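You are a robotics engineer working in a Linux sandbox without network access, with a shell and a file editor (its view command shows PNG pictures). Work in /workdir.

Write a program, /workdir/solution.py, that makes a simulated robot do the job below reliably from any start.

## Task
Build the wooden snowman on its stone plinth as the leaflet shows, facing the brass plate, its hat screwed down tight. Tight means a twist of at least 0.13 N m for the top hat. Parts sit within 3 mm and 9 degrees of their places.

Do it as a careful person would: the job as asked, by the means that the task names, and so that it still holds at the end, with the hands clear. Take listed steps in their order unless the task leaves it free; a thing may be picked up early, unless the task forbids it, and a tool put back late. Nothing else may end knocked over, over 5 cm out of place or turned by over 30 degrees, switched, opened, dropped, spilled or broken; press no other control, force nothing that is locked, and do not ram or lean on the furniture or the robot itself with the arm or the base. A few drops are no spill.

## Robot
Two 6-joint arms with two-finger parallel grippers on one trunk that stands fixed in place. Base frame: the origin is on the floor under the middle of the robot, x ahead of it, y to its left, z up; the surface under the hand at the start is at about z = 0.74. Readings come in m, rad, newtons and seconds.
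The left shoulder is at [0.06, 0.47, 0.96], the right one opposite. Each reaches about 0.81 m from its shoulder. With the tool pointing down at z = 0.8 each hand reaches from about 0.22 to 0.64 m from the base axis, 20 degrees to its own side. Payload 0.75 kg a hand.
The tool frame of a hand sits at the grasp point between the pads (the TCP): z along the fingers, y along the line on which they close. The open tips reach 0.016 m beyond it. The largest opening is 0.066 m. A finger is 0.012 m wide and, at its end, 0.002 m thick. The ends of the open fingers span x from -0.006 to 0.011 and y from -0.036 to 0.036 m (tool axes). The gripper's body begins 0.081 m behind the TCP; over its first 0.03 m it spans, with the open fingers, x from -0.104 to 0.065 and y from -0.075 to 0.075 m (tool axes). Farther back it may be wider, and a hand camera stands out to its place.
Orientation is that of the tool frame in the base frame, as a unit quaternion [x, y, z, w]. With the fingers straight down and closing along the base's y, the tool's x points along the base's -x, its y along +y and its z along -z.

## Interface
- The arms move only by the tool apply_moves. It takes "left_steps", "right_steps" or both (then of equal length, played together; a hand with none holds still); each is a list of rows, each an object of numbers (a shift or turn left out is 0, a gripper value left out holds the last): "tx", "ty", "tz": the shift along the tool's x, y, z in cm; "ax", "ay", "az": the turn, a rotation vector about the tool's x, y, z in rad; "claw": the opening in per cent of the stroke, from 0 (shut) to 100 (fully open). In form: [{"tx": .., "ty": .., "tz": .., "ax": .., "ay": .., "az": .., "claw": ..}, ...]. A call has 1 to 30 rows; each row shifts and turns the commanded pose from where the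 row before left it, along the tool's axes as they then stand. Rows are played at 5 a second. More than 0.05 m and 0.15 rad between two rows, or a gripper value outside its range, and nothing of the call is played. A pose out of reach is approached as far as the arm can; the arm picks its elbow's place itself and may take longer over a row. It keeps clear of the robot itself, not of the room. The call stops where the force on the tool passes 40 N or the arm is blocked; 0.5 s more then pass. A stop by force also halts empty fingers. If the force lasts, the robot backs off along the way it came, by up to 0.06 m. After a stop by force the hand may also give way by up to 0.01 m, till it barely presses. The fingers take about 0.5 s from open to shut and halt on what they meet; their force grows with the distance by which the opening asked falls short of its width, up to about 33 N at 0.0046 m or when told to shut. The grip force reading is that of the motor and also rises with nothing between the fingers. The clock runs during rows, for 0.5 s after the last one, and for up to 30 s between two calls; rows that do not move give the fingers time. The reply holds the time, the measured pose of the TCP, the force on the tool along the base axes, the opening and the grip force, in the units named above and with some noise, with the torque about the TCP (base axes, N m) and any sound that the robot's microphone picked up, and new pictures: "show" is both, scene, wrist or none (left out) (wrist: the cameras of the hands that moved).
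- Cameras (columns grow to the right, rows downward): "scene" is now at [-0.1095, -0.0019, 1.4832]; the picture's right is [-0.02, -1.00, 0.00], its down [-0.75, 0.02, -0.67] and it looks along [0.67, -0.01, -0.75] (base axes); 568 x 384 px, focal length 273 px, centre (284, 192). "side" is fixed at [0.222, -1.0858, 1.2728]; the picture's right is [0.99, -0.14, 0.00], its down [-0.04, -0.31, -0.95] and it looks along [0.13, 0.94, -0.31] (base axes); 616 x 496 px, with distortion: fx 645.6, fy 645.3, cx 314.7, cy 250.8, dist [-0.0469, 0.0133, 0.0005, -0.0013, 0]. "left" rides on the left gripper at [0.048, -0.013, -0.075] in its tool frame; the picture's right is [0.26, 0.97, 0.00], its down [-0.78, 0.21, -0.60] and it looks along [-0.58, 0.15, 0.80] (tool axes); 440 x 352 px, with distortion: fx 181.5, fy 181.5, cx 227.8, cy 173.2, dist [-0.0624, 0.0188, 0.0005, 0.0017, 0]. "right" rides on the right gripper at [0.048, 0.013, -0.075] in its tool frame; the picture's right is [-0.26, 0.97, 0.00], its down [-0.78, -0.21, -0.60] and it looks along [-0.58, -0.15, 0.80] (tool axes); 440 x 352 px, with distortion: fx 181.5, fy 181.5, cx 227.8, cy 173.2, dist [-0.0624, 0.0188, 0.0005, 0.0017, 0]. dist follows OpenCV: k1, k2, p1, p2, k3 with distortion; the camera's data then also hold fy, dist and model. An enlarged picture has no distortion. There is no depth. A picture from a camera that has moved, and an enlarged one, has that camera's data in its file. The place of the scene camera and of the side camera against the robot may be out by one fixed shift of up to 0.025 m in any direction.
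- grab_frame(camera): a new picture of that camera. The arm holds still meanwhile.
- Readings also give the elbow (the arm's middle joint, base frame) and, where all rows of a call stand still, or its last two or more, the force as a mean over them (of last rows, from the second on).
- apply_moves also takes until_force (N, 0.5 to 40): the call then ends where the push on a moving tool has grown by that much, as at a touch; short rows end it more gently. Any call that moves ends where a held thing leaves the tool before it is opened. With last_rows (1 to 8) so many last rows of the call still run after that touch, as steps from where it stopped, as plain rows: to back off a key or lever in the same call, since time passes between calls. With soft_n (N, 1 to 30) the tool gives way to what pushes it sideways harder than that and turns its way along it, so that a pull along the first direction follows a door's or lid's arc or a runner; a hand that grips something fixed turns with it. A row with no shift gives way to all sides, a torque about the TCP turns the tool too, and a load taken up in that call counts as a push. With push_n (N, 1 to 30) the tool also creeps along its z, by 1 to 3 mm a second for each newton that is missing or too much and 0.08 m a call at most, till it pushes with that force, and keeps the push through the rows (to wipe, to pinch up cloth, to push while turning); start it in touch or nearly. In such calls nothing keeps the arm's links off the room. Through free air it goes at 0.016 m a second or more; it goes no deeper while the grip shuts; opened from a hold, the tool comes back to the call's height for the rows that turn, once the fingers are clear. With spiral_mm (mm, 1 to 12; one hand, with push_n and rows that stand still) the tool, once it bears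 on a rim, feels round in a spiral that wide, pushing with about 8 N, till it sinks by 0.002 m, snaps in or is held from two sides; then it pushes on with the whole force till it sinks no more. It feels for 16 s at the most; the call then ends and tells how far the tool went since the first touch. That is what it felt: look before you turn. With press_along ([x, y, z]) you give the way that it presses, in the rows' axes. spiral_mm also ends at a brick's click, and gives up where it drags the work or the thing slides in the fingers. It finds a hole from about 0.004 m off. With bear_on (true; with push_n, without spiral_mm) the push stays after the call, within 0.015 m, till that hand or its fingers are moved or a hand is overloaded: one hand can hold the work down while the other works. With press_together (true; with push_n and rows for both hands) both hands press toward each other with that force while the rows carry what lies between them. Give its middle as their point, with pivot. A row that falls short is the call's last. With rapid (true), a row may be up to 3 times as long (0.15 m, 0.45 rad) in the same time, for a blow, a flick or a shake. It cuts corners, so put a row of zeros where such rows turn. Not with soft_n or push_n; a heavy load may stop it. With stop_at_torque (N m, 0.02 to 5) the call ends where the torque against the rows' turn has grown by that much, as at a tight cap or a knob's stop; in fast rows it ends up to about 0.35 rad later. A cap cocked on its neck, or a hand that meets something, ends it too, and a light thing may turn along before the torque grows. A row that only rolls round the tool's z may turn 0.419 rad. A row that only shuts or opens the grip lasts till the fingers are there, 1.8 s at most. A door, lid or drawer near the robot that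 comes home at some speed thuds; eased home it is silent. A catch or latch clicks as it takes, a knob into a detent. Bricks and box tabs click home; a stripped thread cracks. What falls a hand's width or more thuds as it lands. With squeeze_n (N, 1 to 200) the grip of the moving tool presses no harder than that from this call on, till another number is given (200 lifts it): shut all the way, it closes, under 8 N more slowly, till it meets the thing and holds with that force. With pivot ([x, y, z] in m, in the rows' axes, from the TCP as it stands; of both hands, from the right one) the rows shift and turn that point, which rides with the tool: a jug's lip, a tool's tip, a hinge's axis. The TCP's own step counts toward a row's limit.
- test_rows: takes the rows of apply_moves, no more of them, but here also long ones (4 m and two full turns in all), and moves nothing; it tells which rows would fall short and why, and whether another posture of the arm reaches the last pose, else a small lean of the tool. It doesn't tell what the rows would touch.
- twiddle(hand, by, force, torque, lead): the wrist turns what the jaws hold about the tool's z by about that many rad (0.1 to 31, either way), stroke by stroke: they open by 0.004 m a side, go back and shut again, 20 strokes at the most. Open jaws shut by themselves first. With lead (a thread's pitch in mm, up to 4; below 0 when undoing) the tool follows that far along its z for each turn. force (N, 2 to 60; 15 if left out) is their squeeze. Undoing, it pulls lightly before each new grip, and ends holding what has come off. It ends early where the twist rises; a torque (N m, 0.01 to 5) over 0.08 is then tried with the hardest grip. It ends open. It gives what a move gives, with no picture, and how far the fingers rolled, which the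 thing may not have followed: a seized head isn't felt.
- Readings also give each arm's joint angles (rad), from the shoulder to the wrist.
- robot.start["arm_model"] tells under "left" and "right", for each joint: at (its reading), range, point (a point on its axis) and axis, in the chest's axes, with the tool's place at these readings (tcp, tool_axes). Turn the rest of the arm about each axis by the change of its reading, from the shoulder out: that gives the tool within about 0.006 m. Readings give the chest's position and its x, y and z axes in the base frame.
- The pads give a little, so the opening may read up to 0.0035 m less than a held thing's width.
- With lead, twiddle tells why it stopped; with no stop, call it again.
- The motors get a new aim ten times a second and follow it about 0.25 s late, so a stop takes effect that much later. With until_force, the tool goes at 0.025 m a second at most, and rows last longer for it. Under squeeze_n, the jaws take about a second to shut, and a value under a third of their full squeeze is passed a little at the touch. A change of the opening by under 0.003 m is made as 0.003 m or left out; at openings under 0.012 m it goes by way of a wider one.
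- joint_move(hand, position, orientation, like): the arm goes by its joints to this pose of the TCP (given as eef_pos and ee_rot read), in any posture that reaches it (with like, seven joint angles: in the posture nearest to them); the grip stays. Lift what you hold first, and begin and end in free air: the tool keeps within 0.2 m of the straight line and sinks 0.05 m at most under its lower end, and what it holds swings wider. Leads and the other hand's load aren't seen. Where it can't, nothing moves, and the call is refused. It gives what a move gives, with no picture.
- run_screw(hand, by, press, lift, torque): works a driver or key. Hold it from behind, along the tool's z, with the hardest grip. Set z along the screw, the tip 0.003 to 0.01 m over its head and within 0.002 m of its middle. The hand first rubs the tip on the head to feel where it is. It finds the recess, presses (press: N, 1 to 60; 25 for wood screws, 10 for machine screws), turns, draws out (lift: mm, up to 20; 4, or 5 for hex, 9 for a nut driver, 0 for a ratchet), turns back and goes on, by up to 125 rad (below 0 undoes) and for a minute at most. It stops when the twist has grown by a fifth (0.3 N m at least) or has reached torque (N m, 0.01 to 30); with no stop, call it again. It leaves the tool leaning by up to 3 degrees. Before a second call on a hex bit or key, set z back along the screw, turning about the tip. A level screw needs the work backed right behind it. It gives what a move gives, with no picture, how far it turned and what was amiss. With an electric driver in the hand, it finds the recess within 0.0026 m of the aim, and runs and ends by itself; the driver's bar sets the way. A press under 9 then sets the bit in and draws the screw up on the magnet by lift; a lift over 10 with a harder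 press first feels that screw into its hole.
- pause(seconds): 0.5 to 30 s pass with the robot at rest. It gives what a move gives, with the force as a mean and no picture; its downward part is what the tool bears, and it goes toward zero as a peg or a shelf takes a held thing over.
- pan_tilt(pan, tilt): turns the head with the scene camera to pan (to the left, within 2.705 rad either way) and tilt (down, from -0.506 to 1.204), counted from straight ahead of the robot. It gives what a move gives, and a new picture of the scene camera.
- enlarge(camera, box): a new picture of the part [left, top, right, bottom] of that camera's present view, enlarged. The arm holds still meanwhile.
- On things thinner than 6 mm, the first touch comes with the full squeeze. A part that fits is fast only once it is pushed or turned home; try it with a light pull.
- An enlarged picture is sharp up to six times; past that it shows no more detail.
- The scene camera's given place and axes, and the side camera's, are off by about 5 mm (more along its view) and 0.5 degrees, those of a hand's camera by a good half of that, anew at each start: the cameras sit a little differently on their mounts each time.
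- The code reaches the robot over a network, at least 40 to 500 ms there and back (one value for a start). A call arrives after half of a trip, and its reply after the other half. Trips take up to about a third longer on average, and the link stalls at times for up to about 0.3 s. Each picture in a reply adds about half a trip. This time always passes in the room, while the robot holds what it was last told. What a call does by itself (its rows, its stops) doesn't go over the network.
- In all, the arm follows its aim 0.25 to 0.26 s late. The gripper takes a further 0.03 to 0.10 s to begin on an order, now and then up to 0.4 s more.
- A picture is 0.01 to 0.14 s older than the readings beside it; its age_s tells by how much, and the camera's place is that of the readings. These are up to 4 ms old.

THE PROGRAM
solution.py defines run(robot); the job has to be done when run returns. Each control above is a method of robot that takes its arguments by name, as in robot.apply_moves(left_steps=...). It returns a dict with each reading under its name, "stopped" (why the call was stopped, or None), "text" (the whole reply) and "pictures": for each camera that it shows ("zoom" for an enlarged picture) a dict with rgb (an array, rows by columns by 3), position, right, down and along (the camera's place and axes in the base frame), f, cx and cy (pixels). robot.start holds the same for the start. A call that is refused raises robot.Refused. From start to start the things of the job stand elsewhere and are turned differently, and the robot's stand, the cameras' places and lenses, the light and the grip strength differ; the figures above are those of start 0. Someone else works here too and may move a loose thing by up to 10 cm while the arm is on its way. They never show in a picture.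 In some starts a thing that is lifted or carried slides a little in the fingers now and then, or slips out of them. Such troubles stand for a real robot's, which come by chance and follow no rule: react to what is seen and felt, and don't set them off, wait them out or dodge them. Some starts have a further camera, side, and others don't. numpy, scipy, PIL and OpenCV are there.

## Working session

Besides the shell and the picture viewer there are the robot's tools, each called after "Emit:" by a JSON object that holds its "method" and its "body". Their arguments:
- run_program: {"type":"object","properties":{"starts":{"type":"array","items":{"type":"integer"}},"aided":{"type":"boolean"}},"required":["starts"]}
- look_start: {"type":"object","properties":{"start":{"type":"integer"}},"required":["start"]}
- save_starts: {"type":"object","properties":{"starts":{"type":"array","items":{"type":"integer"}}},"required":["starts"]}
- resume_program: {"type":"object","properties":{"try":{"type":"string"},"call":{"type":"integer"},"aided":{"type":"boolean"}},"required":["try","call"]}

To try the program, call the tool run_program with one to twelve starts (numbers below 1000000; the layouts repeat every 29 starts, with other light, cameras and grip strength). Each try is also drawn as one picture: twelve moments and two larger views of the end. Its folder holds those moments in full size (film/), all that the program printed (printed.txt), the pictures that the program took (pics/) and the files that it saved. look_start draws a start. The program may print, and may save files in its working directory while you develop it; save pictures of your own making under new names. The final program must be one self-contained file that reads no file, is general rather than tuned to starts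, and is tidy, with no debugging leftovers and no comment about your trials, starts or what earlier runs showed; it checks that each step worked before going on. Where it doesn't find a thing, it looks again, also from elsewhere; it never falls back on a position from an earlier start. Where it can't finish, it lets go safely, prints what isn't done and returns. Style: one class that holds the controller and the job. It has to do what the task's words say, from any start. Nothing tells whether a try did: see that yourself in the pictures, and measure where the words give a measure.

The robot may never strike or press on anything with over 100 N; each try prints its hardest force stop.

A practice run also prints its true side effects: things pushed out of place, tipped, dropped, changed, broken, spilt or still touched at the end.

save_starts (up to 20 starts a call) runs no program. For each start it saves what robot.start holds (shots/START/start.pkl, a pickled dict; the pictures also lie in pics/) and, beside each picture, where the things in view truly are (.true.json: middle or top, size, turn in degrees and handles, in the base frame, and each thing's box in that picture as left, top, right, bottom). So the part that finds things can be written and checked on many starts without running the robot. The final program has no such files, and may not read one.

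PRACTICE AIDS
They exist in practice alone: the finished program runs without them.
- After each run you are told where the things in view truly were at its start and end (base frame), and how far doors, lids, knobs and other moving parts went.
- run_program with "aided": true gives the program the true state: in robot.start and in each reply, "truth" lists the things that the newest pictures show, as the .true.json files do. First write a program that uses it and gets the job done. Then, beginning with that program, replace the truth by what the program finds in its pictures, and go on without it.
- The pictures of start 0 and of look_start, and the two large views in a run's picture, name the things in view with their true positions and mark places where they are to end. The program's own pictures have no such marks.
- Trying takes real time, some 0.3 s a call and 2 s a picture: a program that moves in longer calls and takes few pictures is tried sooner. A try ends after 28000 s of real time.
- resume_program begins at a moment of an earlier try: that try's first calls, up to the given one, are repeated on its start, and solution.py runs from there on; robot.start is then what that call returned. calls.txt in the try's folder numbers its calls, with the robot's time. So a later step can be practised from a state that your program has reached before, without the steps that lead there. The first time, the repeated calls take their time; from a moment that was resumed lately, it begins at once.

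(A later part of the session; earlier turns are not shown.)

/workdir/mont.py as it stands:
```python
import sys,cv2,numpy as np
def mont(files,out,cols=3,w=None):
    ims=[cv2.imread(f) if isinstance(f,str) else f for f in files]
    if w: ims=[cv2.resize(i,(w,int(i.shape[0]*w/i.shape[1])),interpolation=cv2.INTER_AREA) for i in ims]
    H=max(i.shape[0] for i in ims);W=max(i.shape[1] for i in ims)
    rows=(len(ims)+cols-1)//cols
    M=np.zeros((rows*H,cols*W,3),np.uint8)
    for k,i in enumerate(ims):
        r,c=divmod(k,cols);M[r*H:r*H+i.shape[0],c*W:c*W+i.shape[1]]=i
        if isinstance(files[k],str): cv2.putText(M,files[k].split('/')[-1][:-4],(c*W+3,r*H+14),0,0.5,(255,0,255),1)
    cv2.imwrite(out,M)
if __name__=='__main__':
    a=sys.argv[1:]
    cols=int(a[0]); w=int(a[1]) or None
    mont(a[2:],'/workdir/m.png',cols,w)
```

View /workdir/m.png

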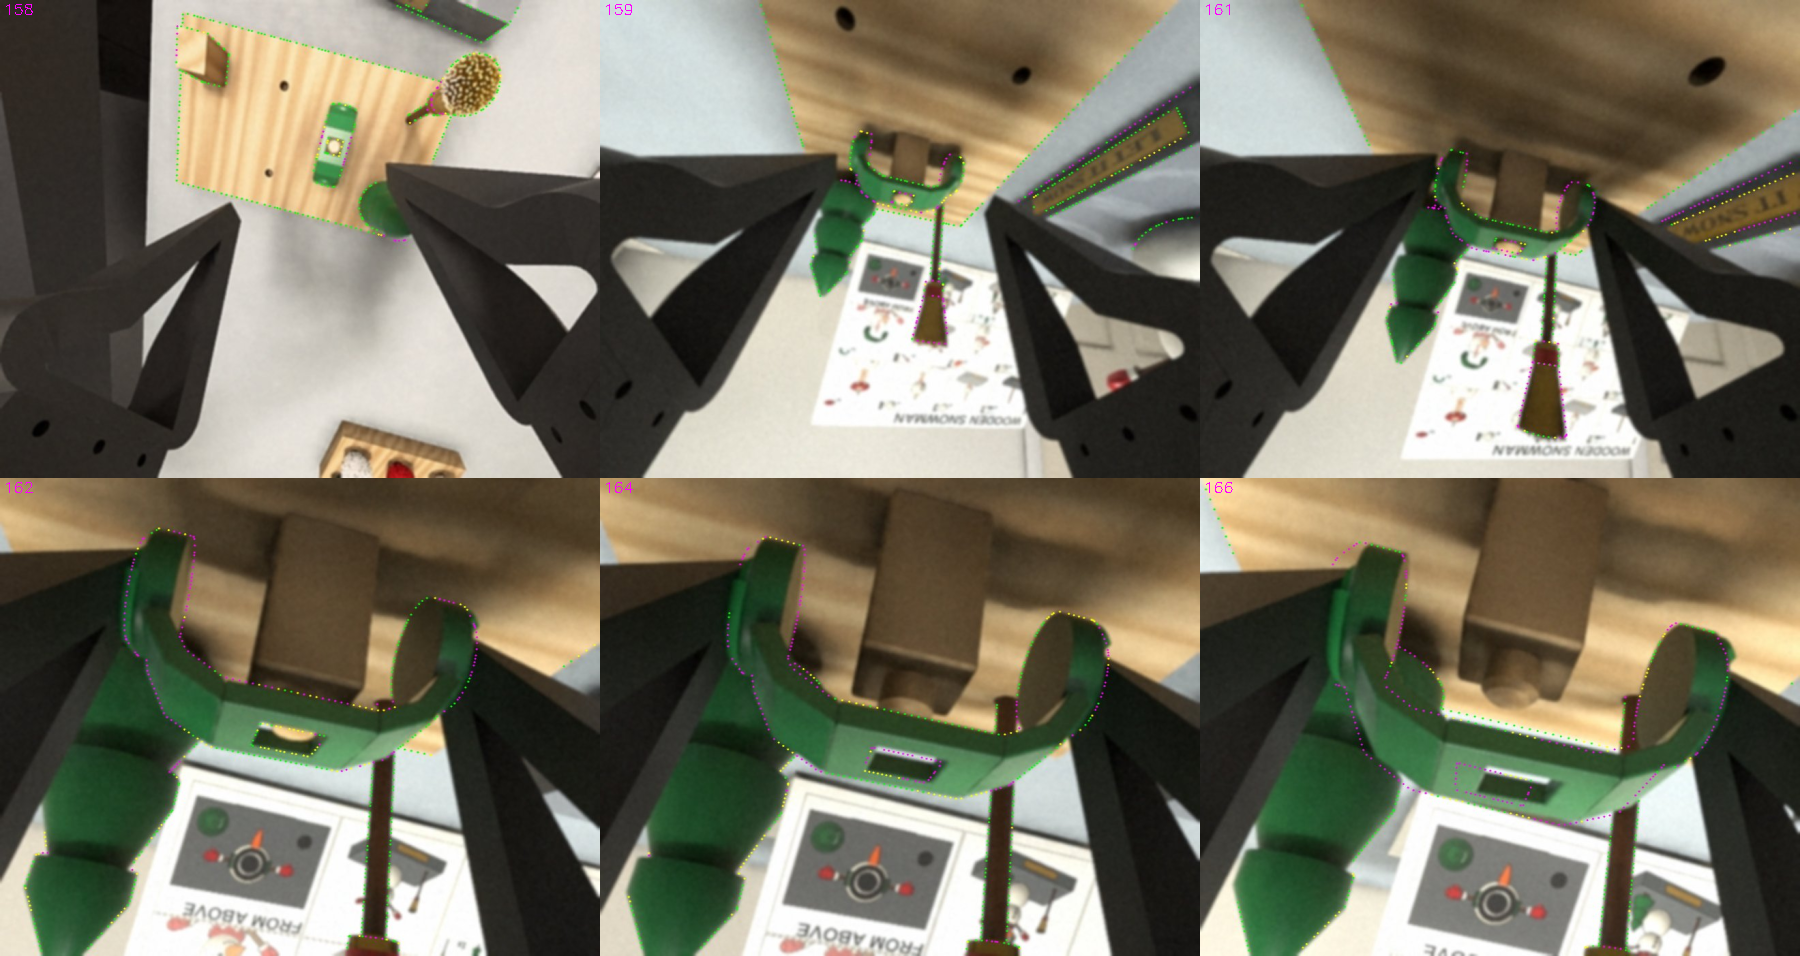

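```bash
cd /workdir; grep -v -e 'joints off' runs/035_start5/log.txt | sed -n '/===== broom/,/===== left arm/p' | cut -c1-330 | sed -e 's/\(largeb\|button\|scarf\|head\|nose\|leftar\|righta\|earmuf\|hat\):[0-9]*\/[0-9.]* //g' | head -90
```

```text
===== broom c 622 t 
  [229 c625] plinth:110/0.75 block:106/1.00 tree:48/0.85 broom:24/0.62 [-0.01 -0.03  0.09 -0.06 -0.04 -0.03]
inspect broom [-0.07  0.16 -0.14 -0.14  0.02  0.04] 7.0501951199200015
PLAN broom 0.4227438808395377 left 40.000000000000014 0.012400000000000001
  [230 c631] block:76/1.00 broom:83/0.90 [ 0.2  -0.39  0.2  -0.69  1.83  1.1 ]
approach [-0.15  0.34 -0.3  -1.43  1.13  0.59]
  [231 c633] block:75/1.00 broom:98/0.83 [ 0.12 -0.13  0.23  0.3  -1.74 -0.58]
  [232 c635] block:80/1.00 broom:119/0.71 [ 0.02 -0.01  0.02 -0.33  0.22  0.14]
take off 1 [-0.25 -0.2   0.23] [ 0.13 -0.07 -0.28]
width 0.0136 0.012400000000000001
      refind broom 74.6 76.3 [-0.32 -0.09  0.2  -0.07  0.01]
  [233 c638] block:79/1.00 broom:108/0.81 [ 0.04 -0.01  0.02 -0.18  0.1   0.14]
draw 0.004000000000000111 [-0.15 -0.05  0.14  0.31 -0.11  7.53] [ 0.   -0.   -0.01  0.2  -0.29  0.02]
  [234 c640] block:79/1.00 broom:112/0.80 [ 0.01 -0.02 -0.01 -0.19  0.03 -0.16]
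draw 0.011526025348817744 [ 0.01 -0.17  0.13 -0.03  0.01 11.44] [ 0.   -0.01 -0.13  0.01  0.06 -0.  ]
  [235 c642] block:74/1.00 broom:119/0.77 [-0.04  0.02  0.02  0.11 -0.08  0.04]
draw 0.015000000000000003 [-0.05 -0.01  0.31  0.79  0.84 16.97] [ 0.   -0.01 -0.1   0.03 -0.12  0.01]
  [236 c645] block:79/1.00 broom:152/0.74 [-0.    0.01  0.    0.    0.04  0.04]
in hand [-0.36  0.08 -0.11 -0.95 -2.27  1.03] 0.0132
PLACE 0 20 0.0690232415653447
      refind broom 52.4 52.9 [-0.57  0.31 -0.54 -0.98 -0.16]
  [237 c648] plinth:65/0.89 block:23/0.87 tree:15/0.73 broom:103/0.75 [-0.02 -0.   -0.02 -0.03  0.11 -0.09]
  [238 c650] plinth:97/0.90 block:27/1.00 tree:13/0.62 broom:104/0.70 [ 0.17  0.16 -0.   -0.67 -2.15  0.9 ]
  [239 c652] plinth:107/0.93 block:23/1.00 tree:13/0.46 broom:109/0.68 [-0.02 -0.02  0.11  0.26 -0.16  0.47]
steer 22.0 [ 0.11 -0.12 -0.03  0.19  0.04 21.97] [0. 0.] -99.5
  [240 c654] plinth:107/0.93 block:21/1.00 tree:12/0.58 broom:110/0.72 [ 0.02 -0.05  0.05  0.12 -0.1  -0.14]
steer 21.0 [ 0.07 -0.14  0.07  1.01  0.66 21.14] [0. 0.] -99.5
  [241 c656] plinth:105/0.91 block:22/1.00 tree:11/0.45 broom:110/0.72 [-0.01 -0.04  0.02 -0.15  0.11 -0.  ]
steer 20.5 [ 0.03 -0.16  0.1   0.93  0.24 20.64] [0. 0.] -99.5
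  [242 c658] plinth:104/0.93 block:25/1.00 tree:11/0.55 broom:112/0.70 [-0.01 -0.02 -0.    0.16  0.05 -0.03]
steer 20.0 [-0.   -0.17  0.17  0.29 -0.22 20.01] [0. 0.] -99.5
  [243 c660] plinth:109/0.93 block:24/1.00 tree:9/0.44 broom:110/0.70 [-0.01 -0.01 -0.01  0.07 -0.02 -0.04]
steer 15.0 [ 0.17 -0.07  0.07  0.4   0.02 15.26] [0. 0.] -99.5
  [244 c662] plinth:111/0.93 block:23/1.00 tree:11/0.36 broom:105/0.72 [ 0.02 -0.02  0.02 -0.07 -0.13  0.03]
steer 12.0 [ 0.16 -0.02 -0.07  0.29  0.28 11.64] [0. 0.] -99.5
      refind broom 61.8 66.6 [-1.68  0.69  0.03  0.12  1.53]
  [245 c665] plinth:113/0.95 block:21/1.00 broom:112/0.74 [ 0.02  0.01 -0.02  0.21 -0.08  0.1 ]
steer 4.3 [-1.06  0.7   0.03  0.04  0.12  7.54] [0. 0.] -99.5
  [246 c667] plinth:113/0.96 block:20/1.00 broom:109/0.77 [-0.01 -0.01  0.02 -0.    0.05  0.06]
steer 0.5 [ 0.12 -0.38  0.3  -0.03  0.01  2.78] [0. 0.] -99.6
  [247 c669] plinth:111/0.95 block:19/1.00 broom:107/0.75 [-0.03  0.    0.03 -0.08 -0.03 -0.07]
steer -1.0 [ 0.24  0.06 -0.08 -0.01 -0.    2.49] [0. 0.] -99.6
      refind broom 54.1 58.0 [-0.55  0.14  0.05  0.    3.56]
  [248 c671] plinth:106/0.98 block:20/1.00 broom:102/0.73 [-0.01 -0.01 -0.02  0.19  0.03  0.02]
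steer -3.0 [-0.54 -0.34  0.04 -0.02  0.02  2.43] [0. 0.] -99.5
      refind broom 54.1 63.3 [ 1.28 -0.52  0.   -0.    9.44]
  [249 c673] plinth:109/0.98 block:16/1.00 broom:104/0.75 [-0.   -0.01  0.03 -0.1   0.04  0.05]
steer -5.0 [ 1.15 -0.65  0.13 -0.04  0.01  5.17] [0. 0.] -99.5
      refind broom 38.9 46.2 [-1.28  0.52 -0.01  0.04  6.85]
  [250 c675] plinth:110/0.98 block:12/1.00 broom:79/0.73 [-0.01  0.01  0.01  0.08  0.02  0.05]
steer -7.0 [-1.12  0.27 -0.01 -0.07  0.03  1.44] [0. 0.] -99.5
      refind broom 32.4 36.3 [-0.19  0.22 -0.08  0.04  8.77]
  [251 c677] plinth:116/0.98 block:13/1.00 broom:58/0.74 [-0.   -0.01 -0.02  0.05 -0.05  0.01]
steer -9.0 [ 0.23 -0.02  0.12 -0.13 -0.01  1.04] [0. 0.] -99.6
  [252 c679] plinth:127/0.98 broom:36/0.78 [-0.03  0.01 -0.    0.05  0.01  0.02]
steer -11.0 [ 0.32 -0.06  0.01  0.01 -0.   -9.33] [0. 0.] -99.6
  [253 c682] plinth:179/0.96 block:20/1.00 broom:135/0.54 [-0.01 -0.   -0.   -0.05  0.07  0.07]
left [-0.02  0.29 -0.05 -0.01  0.01 -8.06]
  [254 c686] plinth:104/0.93 block:82/0.96 tree:39/0.87 broom:25/0.48 [ 0.05 -0.01  0.   -0.13 -0.26 -0.1 ]
inspect broom [-0.71  0.27 -0.03  0.06  0.06 -0.29] 1.5471212766087075
PLAN broom 0.08163265306122448 left 50.00000000000001 0.012400000000000001
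  [255 c689] plinth:121/0.97 block:47/1.00 tree:21/0.81 broom:86/0.60 [-0.06 -0.22 -0.21 -0.35 -1.09  0.13]
approach [-0.17  0.06 -0.31 -0.2   1.25 -0.95]
  [256 c691] plinth:88/0.95 block:43/1.00 tree:16/0.75 broom:105/0.57 [ 0.1   0.21  0.22  0.31 -0.68  0.98]
  [257 c693] plinth:93/0.91 block:42/1.00 tree:15/0.60 broom:116/0.54 [-0.01 -0.02  0.01 -0.01  0.08 -0.15]
take off 1 [ 0.11  0.38 -0.03] [0.15 0.13 0.77]
width 0.0112 0.012400000000000001
      refind broom 59.1 69.2 [-1.38  1.34 -0.12  0.12 12.29]
  [258 c696] plinth:85/0.98 block:45/1.00 tree:14/0.79 broom:101/0.79 [-0.02  0.02 -0.01  0.07  0.01 -0.04]
draw 0.004 [-1.02  1.41  0.18 -0.13  0.07 17.19] [ 0.    0.   -0.07 -0.12 -0.15 -0.  ]
  [259 c699] plinth:98/0.92 block:65/1.00 tree:22/0.77 broom:146/0.77 [-0.01 -0.01  0.02 -0.11  0.02 -0.06]
in hand [-1.42  1.37 -0.06 -0.28 -1.3  12.44] 0.0104
PLACE 0 20 0.0
  [260 c701] plinth:65/0.91 block:65/0.98 tree:25/0.68 broom:110/0.72 [-0.   -0.02  0.04 -0.33  0.03 -0.12]
  [261 c703] plinth:81/0.94 block:52/0.98 tree:18/0.61 broom:111/0.77 [ 0.    0.02 -0.05  0.25  0.04 -0.09]
  [262 c705] plinth:90/0.96 block:49/1.00 tree:17/0.71 broom:110/0.73 [ 0.03  0.01 -0.01  0.12 -0.19  0.32]
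steer 22.0 [-0.04 -0.12  0.15  0.01 -0.09 22.02] [0. 0.] -99.6
  [263 c707] plinth:88/0.95 block:52/1.00 tree:18/0.61 broom:112/0.76 [-0.03 -0.    0.04 -0.06  0.16 -0.22]
steer 21.0 [-0.07 -0.07  0.16 -0.06 -0.23 21.35] [0. 0.] -99.6
  [264 c709] plinth:81/0.99 block:47/0.98 tree:14/0.79 broom:107/0.82 [ 0.03 -0.01 -0.   -0.01 -0.18  0.12]
steer 15.0 [-0.08 -0.13  0.07  0.28 -0.16 14.64] [0. 0.] -99.6
  [265 c711] plinth:83/0.96 block:42/1.00 tree:13/0.62 broom:102/0.78 [-0.01 -0.    0.02  0.02  0.12 -0.07]
steer 12.0 [-0.1  -0.11  0.06  0.31 -0.22 11.73] [0. 0.] -99.6
  [266 c714] plinth:87/0.94 block:43/1.00 tree:14/0.93 broom:94/0.78 [ 0.   -0.    0.   -0.03 -0.02  0.01]
steer 4.0 [ 0.03 -0.27  0.02 -0.03  0.02  4.18] [0. 0.] -99.7
  [267 c716] plinth:97/0.93 block:39/1.00 tree:12/0.83 broom:89/0.81 [-0.02  0.   -0.01  0.04 -0.   -0.04]
steer -1.0 [ 0.33  0.18 -0.11 -0.01 -0.    0.97] [0. 0.] -99.6
  REPLY 717 apply_moves time: 1292.3 | left_eef_pos: [0.2931, 0.1914, 0.8352] | left_ee_rot: [0.747, 0.488, -0.375, 0.252] | left_force: [-3.0, 1.9, 1.1] | left_wrist_torque: [0.08, -0.16, 0.14] | left_grip_width: 0.0056 | left_gripper_force: 5.2 | left_joint angles: [0.415, 0.401, 0.0, 2.211, 1.227, 1.026, -2.525] | left_elbow:
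Starting afresh: the left arm was stopped: stopped in row 3 (left hand): the held thing left the tool; the commanded pose is now the measured one.
  [268 c719] plinth:90/0.94 block:41/1.00 tree:13/0.92 broom:51/0.96 [ 0.04  0.01  0.   -0.07 -0.1   0.3 ]
```

```bash
cd /workdir; grep -v -e 'joints off' runs/035_start5/log.txt | sed -n '/REPLY 717/,/===== left arm/p' | cut -c1-330 | sed -e 's/\(largeb\|button\|scarf\|head\|nose\|leftar\|righta\|earmuf\|hat\):[0-9]*\/[0-9.]* //g' | head -40;  o=runs/035_start5/ov; python3 mont.py 3 600 $o/232.jpg $o/236.jpg $o/242.jpg $o/247.jpg $o/253.jpg $o/267.jpg
```

```text
  REPLY 717 apply_moves time: 1292.3 | left_eef_pos: [0.2931, 0.1914, 0.8352] | left_ee_rot: [0.747, 0.488, -0.375, 0.252] | left_force: [-3.0, 1.9, 1.1] | left_wrist_torque: [0.08, -0.16, 0.14] | left_grip_width: 0.0056 | left_gripper_force: 5.2 | left_joint angles: [0.415, 0.401, 0.0, 2.211, 1.227, 1.026, -2.525] | left_elbow:
Starting afresh: the left arm was stopped: stopped in row 3 (left hand): the held thing left the tool; the commanded pose is now the measured one.
  [268 c719] plinth:90/0.94 block:41/1.00 tree:13/0.92 broom:51/0.96 [ 0.04  0.01  0.   -0.07 -0.1   0.3 ]
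draw 0.0013038631012977052 [ 0.1  -0.37  0.06 -0.03  0.02  2.85] [ 0.    0.   -0.13  0.09  0.26  0.  ]
  [269 c721] plinth:86/0.95 block:43/1.00 tree:12/0.83 broom:60/0.93 [-0.03  0.02  0.03 -0.09  0.1  -0.2 ]
draw 0.0068506742047783585 [-0.16 -0.46  0.06 -0.03  0.02  8.03] [ 0.    0.   -0.21 -0.16  0.5   0.  ]
  [270 c723] plinth:92/0.96 block:49/0.98 tree:17/0.76 broom:67/0.93 [-0.02  0.01  0.03 -0.09  0.03 -0.11]
draw 0.012025688792604124 [-0.3  -0.53  0.03 -0.03  0.02 13.03] [ 0.    0.   -0.15 -0.    0.51  0.  ]
      refind broom -0.6 34.3 [-1.11  1.63 -2.67 -1.85 -0.2 ]
  [271 c726] plinth:65/0.92 block:71/1.00 tree:24/0.75 broom:88/0.68 [-0.    0.02  0.02  0.05 -0.    0.01]
in hand [-2.03  0.39 -0.09 -2.15 -5.   -0.49] 0.0048
  [272 c738] plinth:341/0.91 block:290/0.94 leafle:37/1.00 [ 0.04 -0.03 -0.03 -0.1   0.03  0.27]
PLACE 0 20 0.0
      refind broom 24.4 25.5 [-0.15  0.27 -0.65 -0.45 -3.21]
  [273 c741] plinth:54/0.93 block:66/0.98 tree:26/0.81 broom:77/0.55 [ 0.04 -0.03 -0.03 -0.1   0.03  0.27]
  [274 c743] plinth:61/0.93 block:56/0.96 tree:22/0.82 broom:79/0.62 [ 0.06  0.05 -0.1   0.15  0.32 -0.28]
  [275 c745] plinth:71/0.96 block:59/1.00 tree:20/0.75 broom:79/0.66 [ 0.01  0.    0.01 -0.04 -0.1   0.08]
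steer 22.0 [-0.07  0.02 -0.14  0.13  0.03 22.24] [0. 0.] -99.7
  [276 c747] plinth:68/0.97 block:61/1.00 tree:19/0.74 broom:79/0.67 [0.01 0.01 0.02 0.14 0.02 0.09]
steer 21.0 [-0.06  0.07 -0.17  0.21 -0.13 21.47] [0. 0.] -99.7
  [277 c749] plinth:85/0.95 block:57/0.98 tree:18/0.83 broom:72/0.81 [-0.01 -0.01  0.01 -0.07  0.04 -0.06]
steer 15.0 [-0.1  -0.04 -0.28  0.49 -0.8  14.75] [0. 0.] -99.7
  [278 c751] plinth:82/0.94 block:50/1.00 tree:18/0.83 broom:69/0.87 [-0.01 -0.01 -0.01  0.07  0.01 -0.14]
steer 12.0 [ 0.   -0.04 -0.06 -0.06 -0.21 12.22] [0. 0.] -99.7
      refind broom 53.2 53.5 [-0.18  0.52 -0.16  0.16  5.64]
  [279 c754] plinth:85/0.95 block:51/1.00 tree:14/0.64 broom:69/0.87 [ 0.01 -0.02  0.02 -0.12 -0.02  0.01]
steer 4.6 [-0.26 -0.15  0.48 -0.32  0.18  7.66] [0. 0.] -99.7
      refind broom 48.5 49.2 [-0.29  0.53 -0.24  0.11  0.  ]
  [280 c756] plinth:81/0.95 block:47/1.00 tree:15/0.87 broom:68/0.85 [-0.    0.01 -0.01  0.1  -0.06 -0.04]
steer 0.7 [-0.73 -0.54  0.79 -0.38  0.21  4.4 ] [0. 0.] -99.7
      refind broom 37.0 43.9 [-0.02  0.92 -0.6   0.33  0.  ]
  [281 c758] plinth:86/0.95 block:42/1.00 tree:17/0.71 broom:66/0.85 [-0.01 -0.01  0.02 -0.08  0.02 -0.16]
steer -1.0 [-0.39  0.03  0.74 -0.61  0.32  0.76] [0. 0.] -99.7
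  [282 c761] plinth:113/0.97 block:71/1.00 tree:29/0.76 broom:107/0.06 [-0.    0.    0.02 -0.02  0.   -0.12]
  [283 c761] plinth:113/0.97 block:71/1.00 tree:29/0.76 [-0.    0.    0.02 -0.02  0.   -0.12]
Starting afresh: the broom is not where it was.
  [284 c773] plinth:323/0.91 block:290/0.95 leafle:34/1.00 [ 0.03  0.02  0.02 -0.1   0.02  0.52]
MISFIT broom [0.   0.   0.   0.   0.   0.59]
  [285 c776] plinth:118/0.86 block:36/1.00 tree:51/0.82 broom:46/0.07 [ 0.03  0.02  0.02 -0.1   0.02  0.52]
  [286 c776] plinth:118/0.86 block:37/1.00 tree:51/0.82 [ 0.03  0.02  0.02 -0.1   0.02  0.52]
```

View /workdir/m.png

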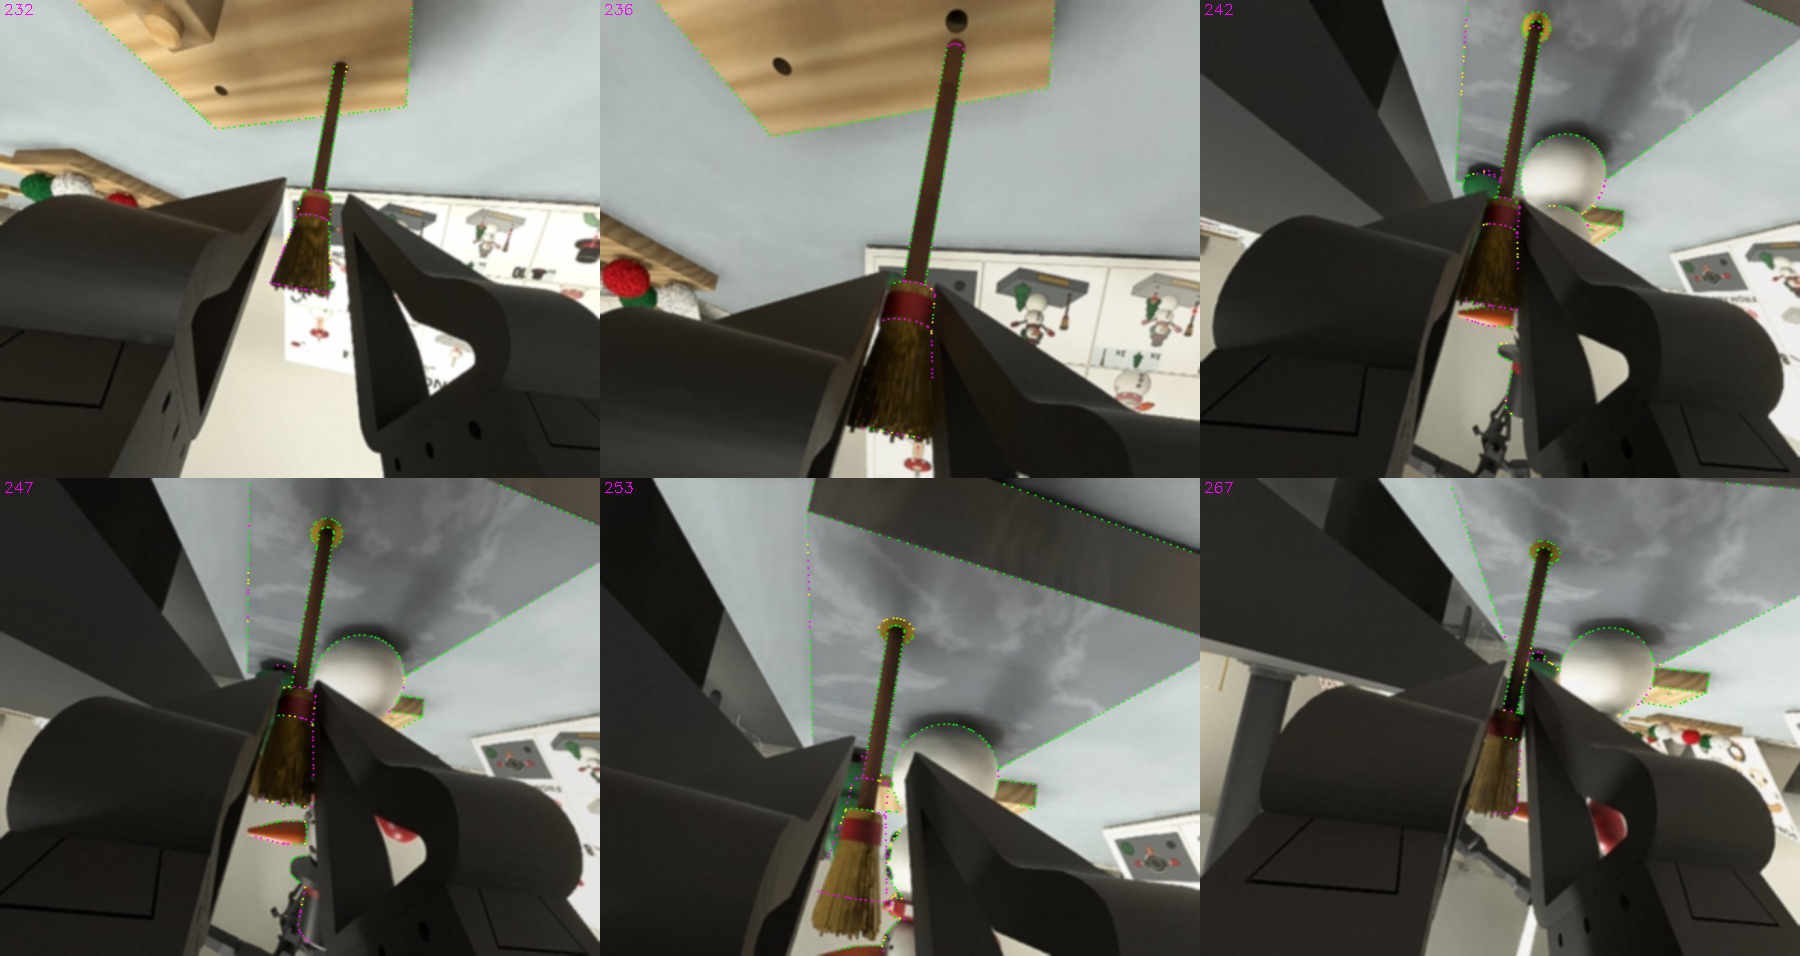

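```bash
cd /workdir; o=runs/035_start7/ov; python3 mont.py 3 600 $o/013.jpg $o/014.jpg $o/015.jpg $o/016.jpg $o/022.jpg $o/024.jpg; cat dev/tools.py dev/kept.py dev/lay.py
```

```text
import pickle, os, sys, time
np.set_printoptions(precision=4, suppress=True, linewidth=160)
def overlay(sights, scale=2):
    pic=sights[0].pic
    im=cv2.resize(np.clip(pic.colours[...,::-1],0,255).astype(np.uint8),None,fx=scale,fy=scale,interpolation=cv2.INTER_CUBIC)
    for s in sights:
        l=outline(s)
        if not len(l.points): continue
        off,w=nearest_edges(s.pic,l,3)
        for p,o,ww in zip(l.places,off,w):
            col=(0,255,0) if (ww>.3 and abs(o)<.6) else (0,255,255) if (ww>.3 and abs(o)<1.2) else (255,0,255)
            cv2.circle(im,tuple(int(x) for x in np.rint(((p+.5)*scale-.5)*16)),14,col,-1,cv2.LINE_AA,4)
    return im
def mont(files,out='/workdir/m.png',cols=3,w=None):
    ims=[cv2.imread(f) if isinstance(f,str) else f for f in files]
    if w: ims=[cv2.resize(i,(w,int(i.shape[0]*w/i.shape[1])),interpolation=cv2.INTER_AREA) for i in ims]
    H=max(i.shape[0] for i in ims);W=max(i.shape[1] for i in ims)
    rows=(len(ims)+cols-1)//cols
    M=np.zeros((rows*H,cols*W,3),np.uint8)
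    for k,i in enumerate(ims):
        r,c=divmod(k,cols);M[r*H:r*H+i.shape[0],c*W:c*W+i.shape[1]]=i
        cv2.putText(M,files[k].split('/')[-1][:-4] if isinstance(files[k],str) else str(k),(c*W+3,r*H+14),0,0.5,(255,0,255),1)
    cv2.imwrite(out,M)
def undist(p):
    if p.get('dist') is None: return p
    K=np.array([[p['f'],0,p['cx']-.5],[0,p['fy'],p['cy']-.5],[0,0,1]])
    return dict(p,rgb=cv2.undistort(p['rgb'],K,np.array(p['dist'])),dist=None)
def dimfit(build, params, sights, bodies, step=0.3, sweeps=3, scale=0.7):
    """params: dict name->mm; build(params)->shape for sights flagged .dim"""
    def cost(pp):
        sh=build(Record(**pp)); c=0
        for s in sights:
            if not getattr(s,'dim',True): continue
            s.shape=sh; l=outline(s,1.5)
            if len(l.points)<3: continue
            off,w=nearest_edges(s.pic,l,4); k=max(scale,s.pic.focal*0.25e-3/np.linalg.norm(world(s.camera)[:3,3]-world(s.body)[:3,3]))
            c+=np.sum(w*(1-1/(1+(off/k)**2)))/max(np.sum(w),1e-6)
        return c
    for sw in range(sweeps):
        cost(params); refine(sights,bodies,(4,2,2))
        for k in params:
            ds=np.arange(-3,4)*step*(1 if sw<sweeps-1 else .5)
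            cs=np.array([cost(dict(params,**{k:params[k]+d})) for d in ds]); i=int(cs.argmin()); d=ds[i]
            if 0<i<6: d+= (ds[1]-ds[0])*.5*(cs[i-1]-cs[i+1])/max(cs[i-1]+cs[i+1]-2*cs[i],1e-9)
            params[k]=round(float(params[k]+d),2)
        print(round(cost(params),3),params)
    return params
def fingers0(w):
    P=[(x,y,z) for x,y0,y1,z in [(-6,0,2,16),(6,0,2,16),(-22,4,22,-36),(22,4,22,-36),(30,5,27,-45),(30,5,27,-55),(-27,5,27,-57),(-20,6,27,-80),(20,6,27,-80)] for y in (y0,y1)]
    return shape(*[polyhedron((np.array(P)+[0,w*500,0])*[1,s,1]) for s in (1,-1)])
def readpose(r,h): return pose(Rotation.from_quat(r[h+'_ee_rot']).as_matrix(),r[h+'_eef_pos'])
def dimfit(build, params, sights, bodies, reaches=(8,8,6,6,4,4,3,3), prior=2.0, quiet=False):
    from scipy.spatial import cKDTree
    keys=list(params); p0=np.array([params[k] for k in keys],float); p=p0+1e-3*np.arange(len(keys))/len(keys)
    mk=lambda v: build(Record(**dict(zip(keys,v))))
    for reach in reaches:
        sh=mk(p); alt=[]
        for i in range(len(keys)):
            q=p.copy(); q[i]+=1e-4; alt.append(mk(q))
        A=[];b=[];W=[];S=[]; trees={}
        for s in sights:
            dim=getattr(s,'dim',True); nm=getattr(s,'name',None)
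            pick=lambda x:(x[nm] if isinstance(x,dict) else x)
            if dim: s.body.shape=pick(sh)
            l=outline(s,3)
            if len(l.points)<3: continue
            off,w=nearest_edges(s.pic,l,reach); J=(l.normals[:,None]@pixel_rates(s,l,bodies))[:,0]; D=np.zeros((len(off),len(keys)))
            rel=inverse(world(s.camera))@world(s.body)
            if dim:
              for i,a in enumerate(alt):
                E=pick(a).edges[:,:3]
                if (nm,i) not in trees: trees[nm,i]=cKDTree(E)
                d,j=trees[nm,i].query(l.points); D[:,i]=np.where(d<1e-6,((pixels(s.pic,carry(rel,E[j]))-l.places)*l.normals).sum(1)/1e-4,0)
            k=max(1,s.pic.focal*0.25e-3/np.linalg.norm(rel[:3,3]))
            A.append(np.c_[J,D*prior]/k);b.append(off/k);W.append(w)
        A=np.vstack(A);b=np.concatenate(b);W=np.concatenate(W); x0=np.concatenate([i.amounts for i in bodies]+[(p-p0)/prior]); st=np.zeros(len(x0))
        for sc in np.geomspace(reach,max(.6,reach/4),6):
            t=W/(1+((b-A@st)/sc)**2)**2; I=A.T@(A*t[:,None])+np.eye(len(x0)); st=np.linalg.solve(I,A.T@(t*b)-x0)
        nudge(bodies,st[:-len(keys)]); p=p+st[-len(keys):]*prior
    sd=np.sqrt(np.diag(np.linalg.inv(I)))[-len(keys):]*prior
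    print(' '.join(f'{k}={v:.2f}({e:.2f})' for k,v,e in zip(keys,p,sd)))
    return dict(zip(keys,p))
def kept(path):
    out={}
    for k in pickle.load(open(path,'rb')):
        col=k['col'].astype(np.float32); layers=np.array([col@np.float32(t) for t in TINTS.values()])
        pic=Record(colours=col,slopes=None,size=np.array(col.shape[1::-1]),focal=k['f'],centre=k['c'])
        th={n:body(F,margin=m,shape=SHAPES[s] if isinstance(s,str) else s,name=n) for n,(F,s,m) in k['things'].items()}
        out[k['n']]=Record(pic=pic,camera=body(k['cam']),things=th)
    return out
def sight_of(v,n): return Record(pic=v.pic,camera=v.camera,body=v.things[n],screens=[t for m,t in v.things.items() if m!=n])
import json,glob
NAMES={'large snowball':'large ball','buttoned snowball':'buttoned ball','scarf ring':'scarf','snowman head':'head','top hat':'hat','stone plinth':'plinth','trimmings block':'block','leaflet':'leaflet'}
def frames_from_truth(things):
    F={}
    for t in things:
        n=NAMES.get(t['name'])
        if n:
            c=np.array(t['centre']); c[2]=TABLE+{'large ball':.026,'buttoned ball':.0215,'scarf':.0045,'head':.018}.get(n,0)
            F[n]=pose(Z*t['yaw']*DEG,c)
    return F
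def layout(st):
    F=frames_from_truth([t for f in glob.glob(f'/workdir/shots/{st}/pics/*.true.json') for t in json.load(open(f))['things']])
    return F
ALLN={'large snowball':'large','buttoned snowball':'buttoned','scarf ring':'scarf','snowman head':'head','top hat':'hat','stone plinth':'plinth','trimmings block':'block','earmuff band':'earmuffs','carrot nose':'nose','mitten arm':'arm','toy broom':'broom','tall fir tree':'tree'}
```

View /workdir/m.png

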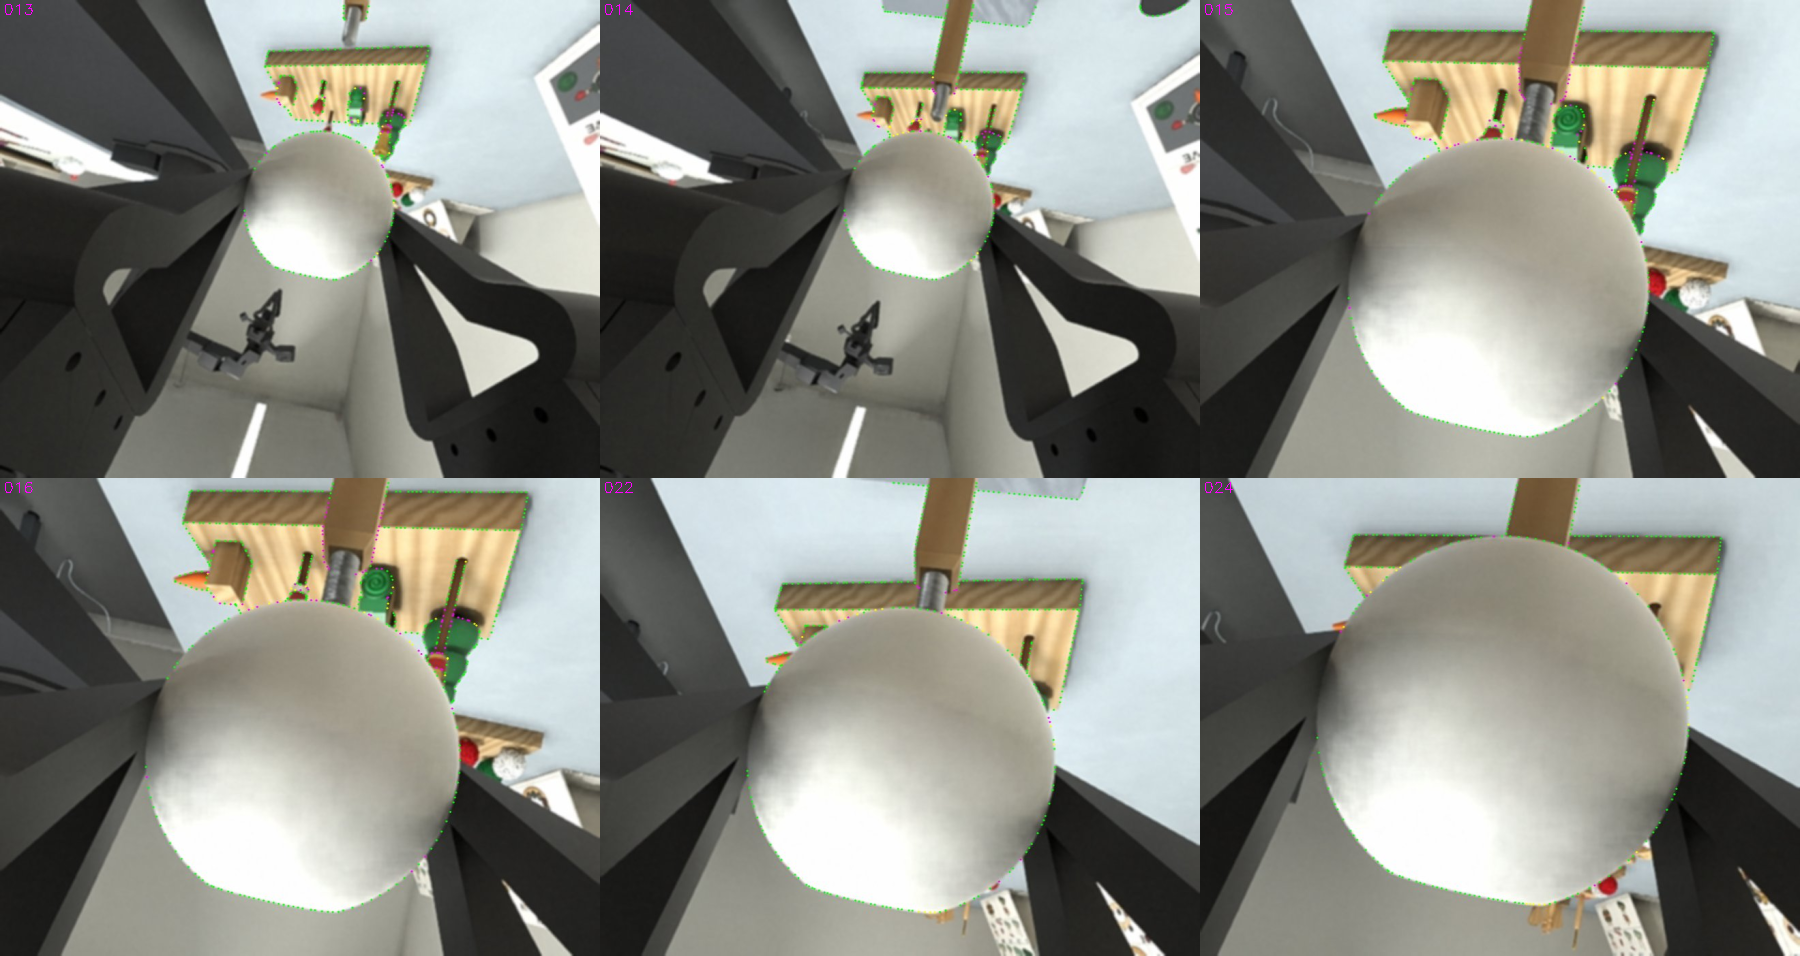

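```bash
cd /workdir; o=runs/035_start5/ov; python3 mont.py 3 600 $o/271.jpg $o/276.jpg $o/277.jpg $o/278.jpg $o/281.jpg $o/282.jpg
```

```text
(no output)
```

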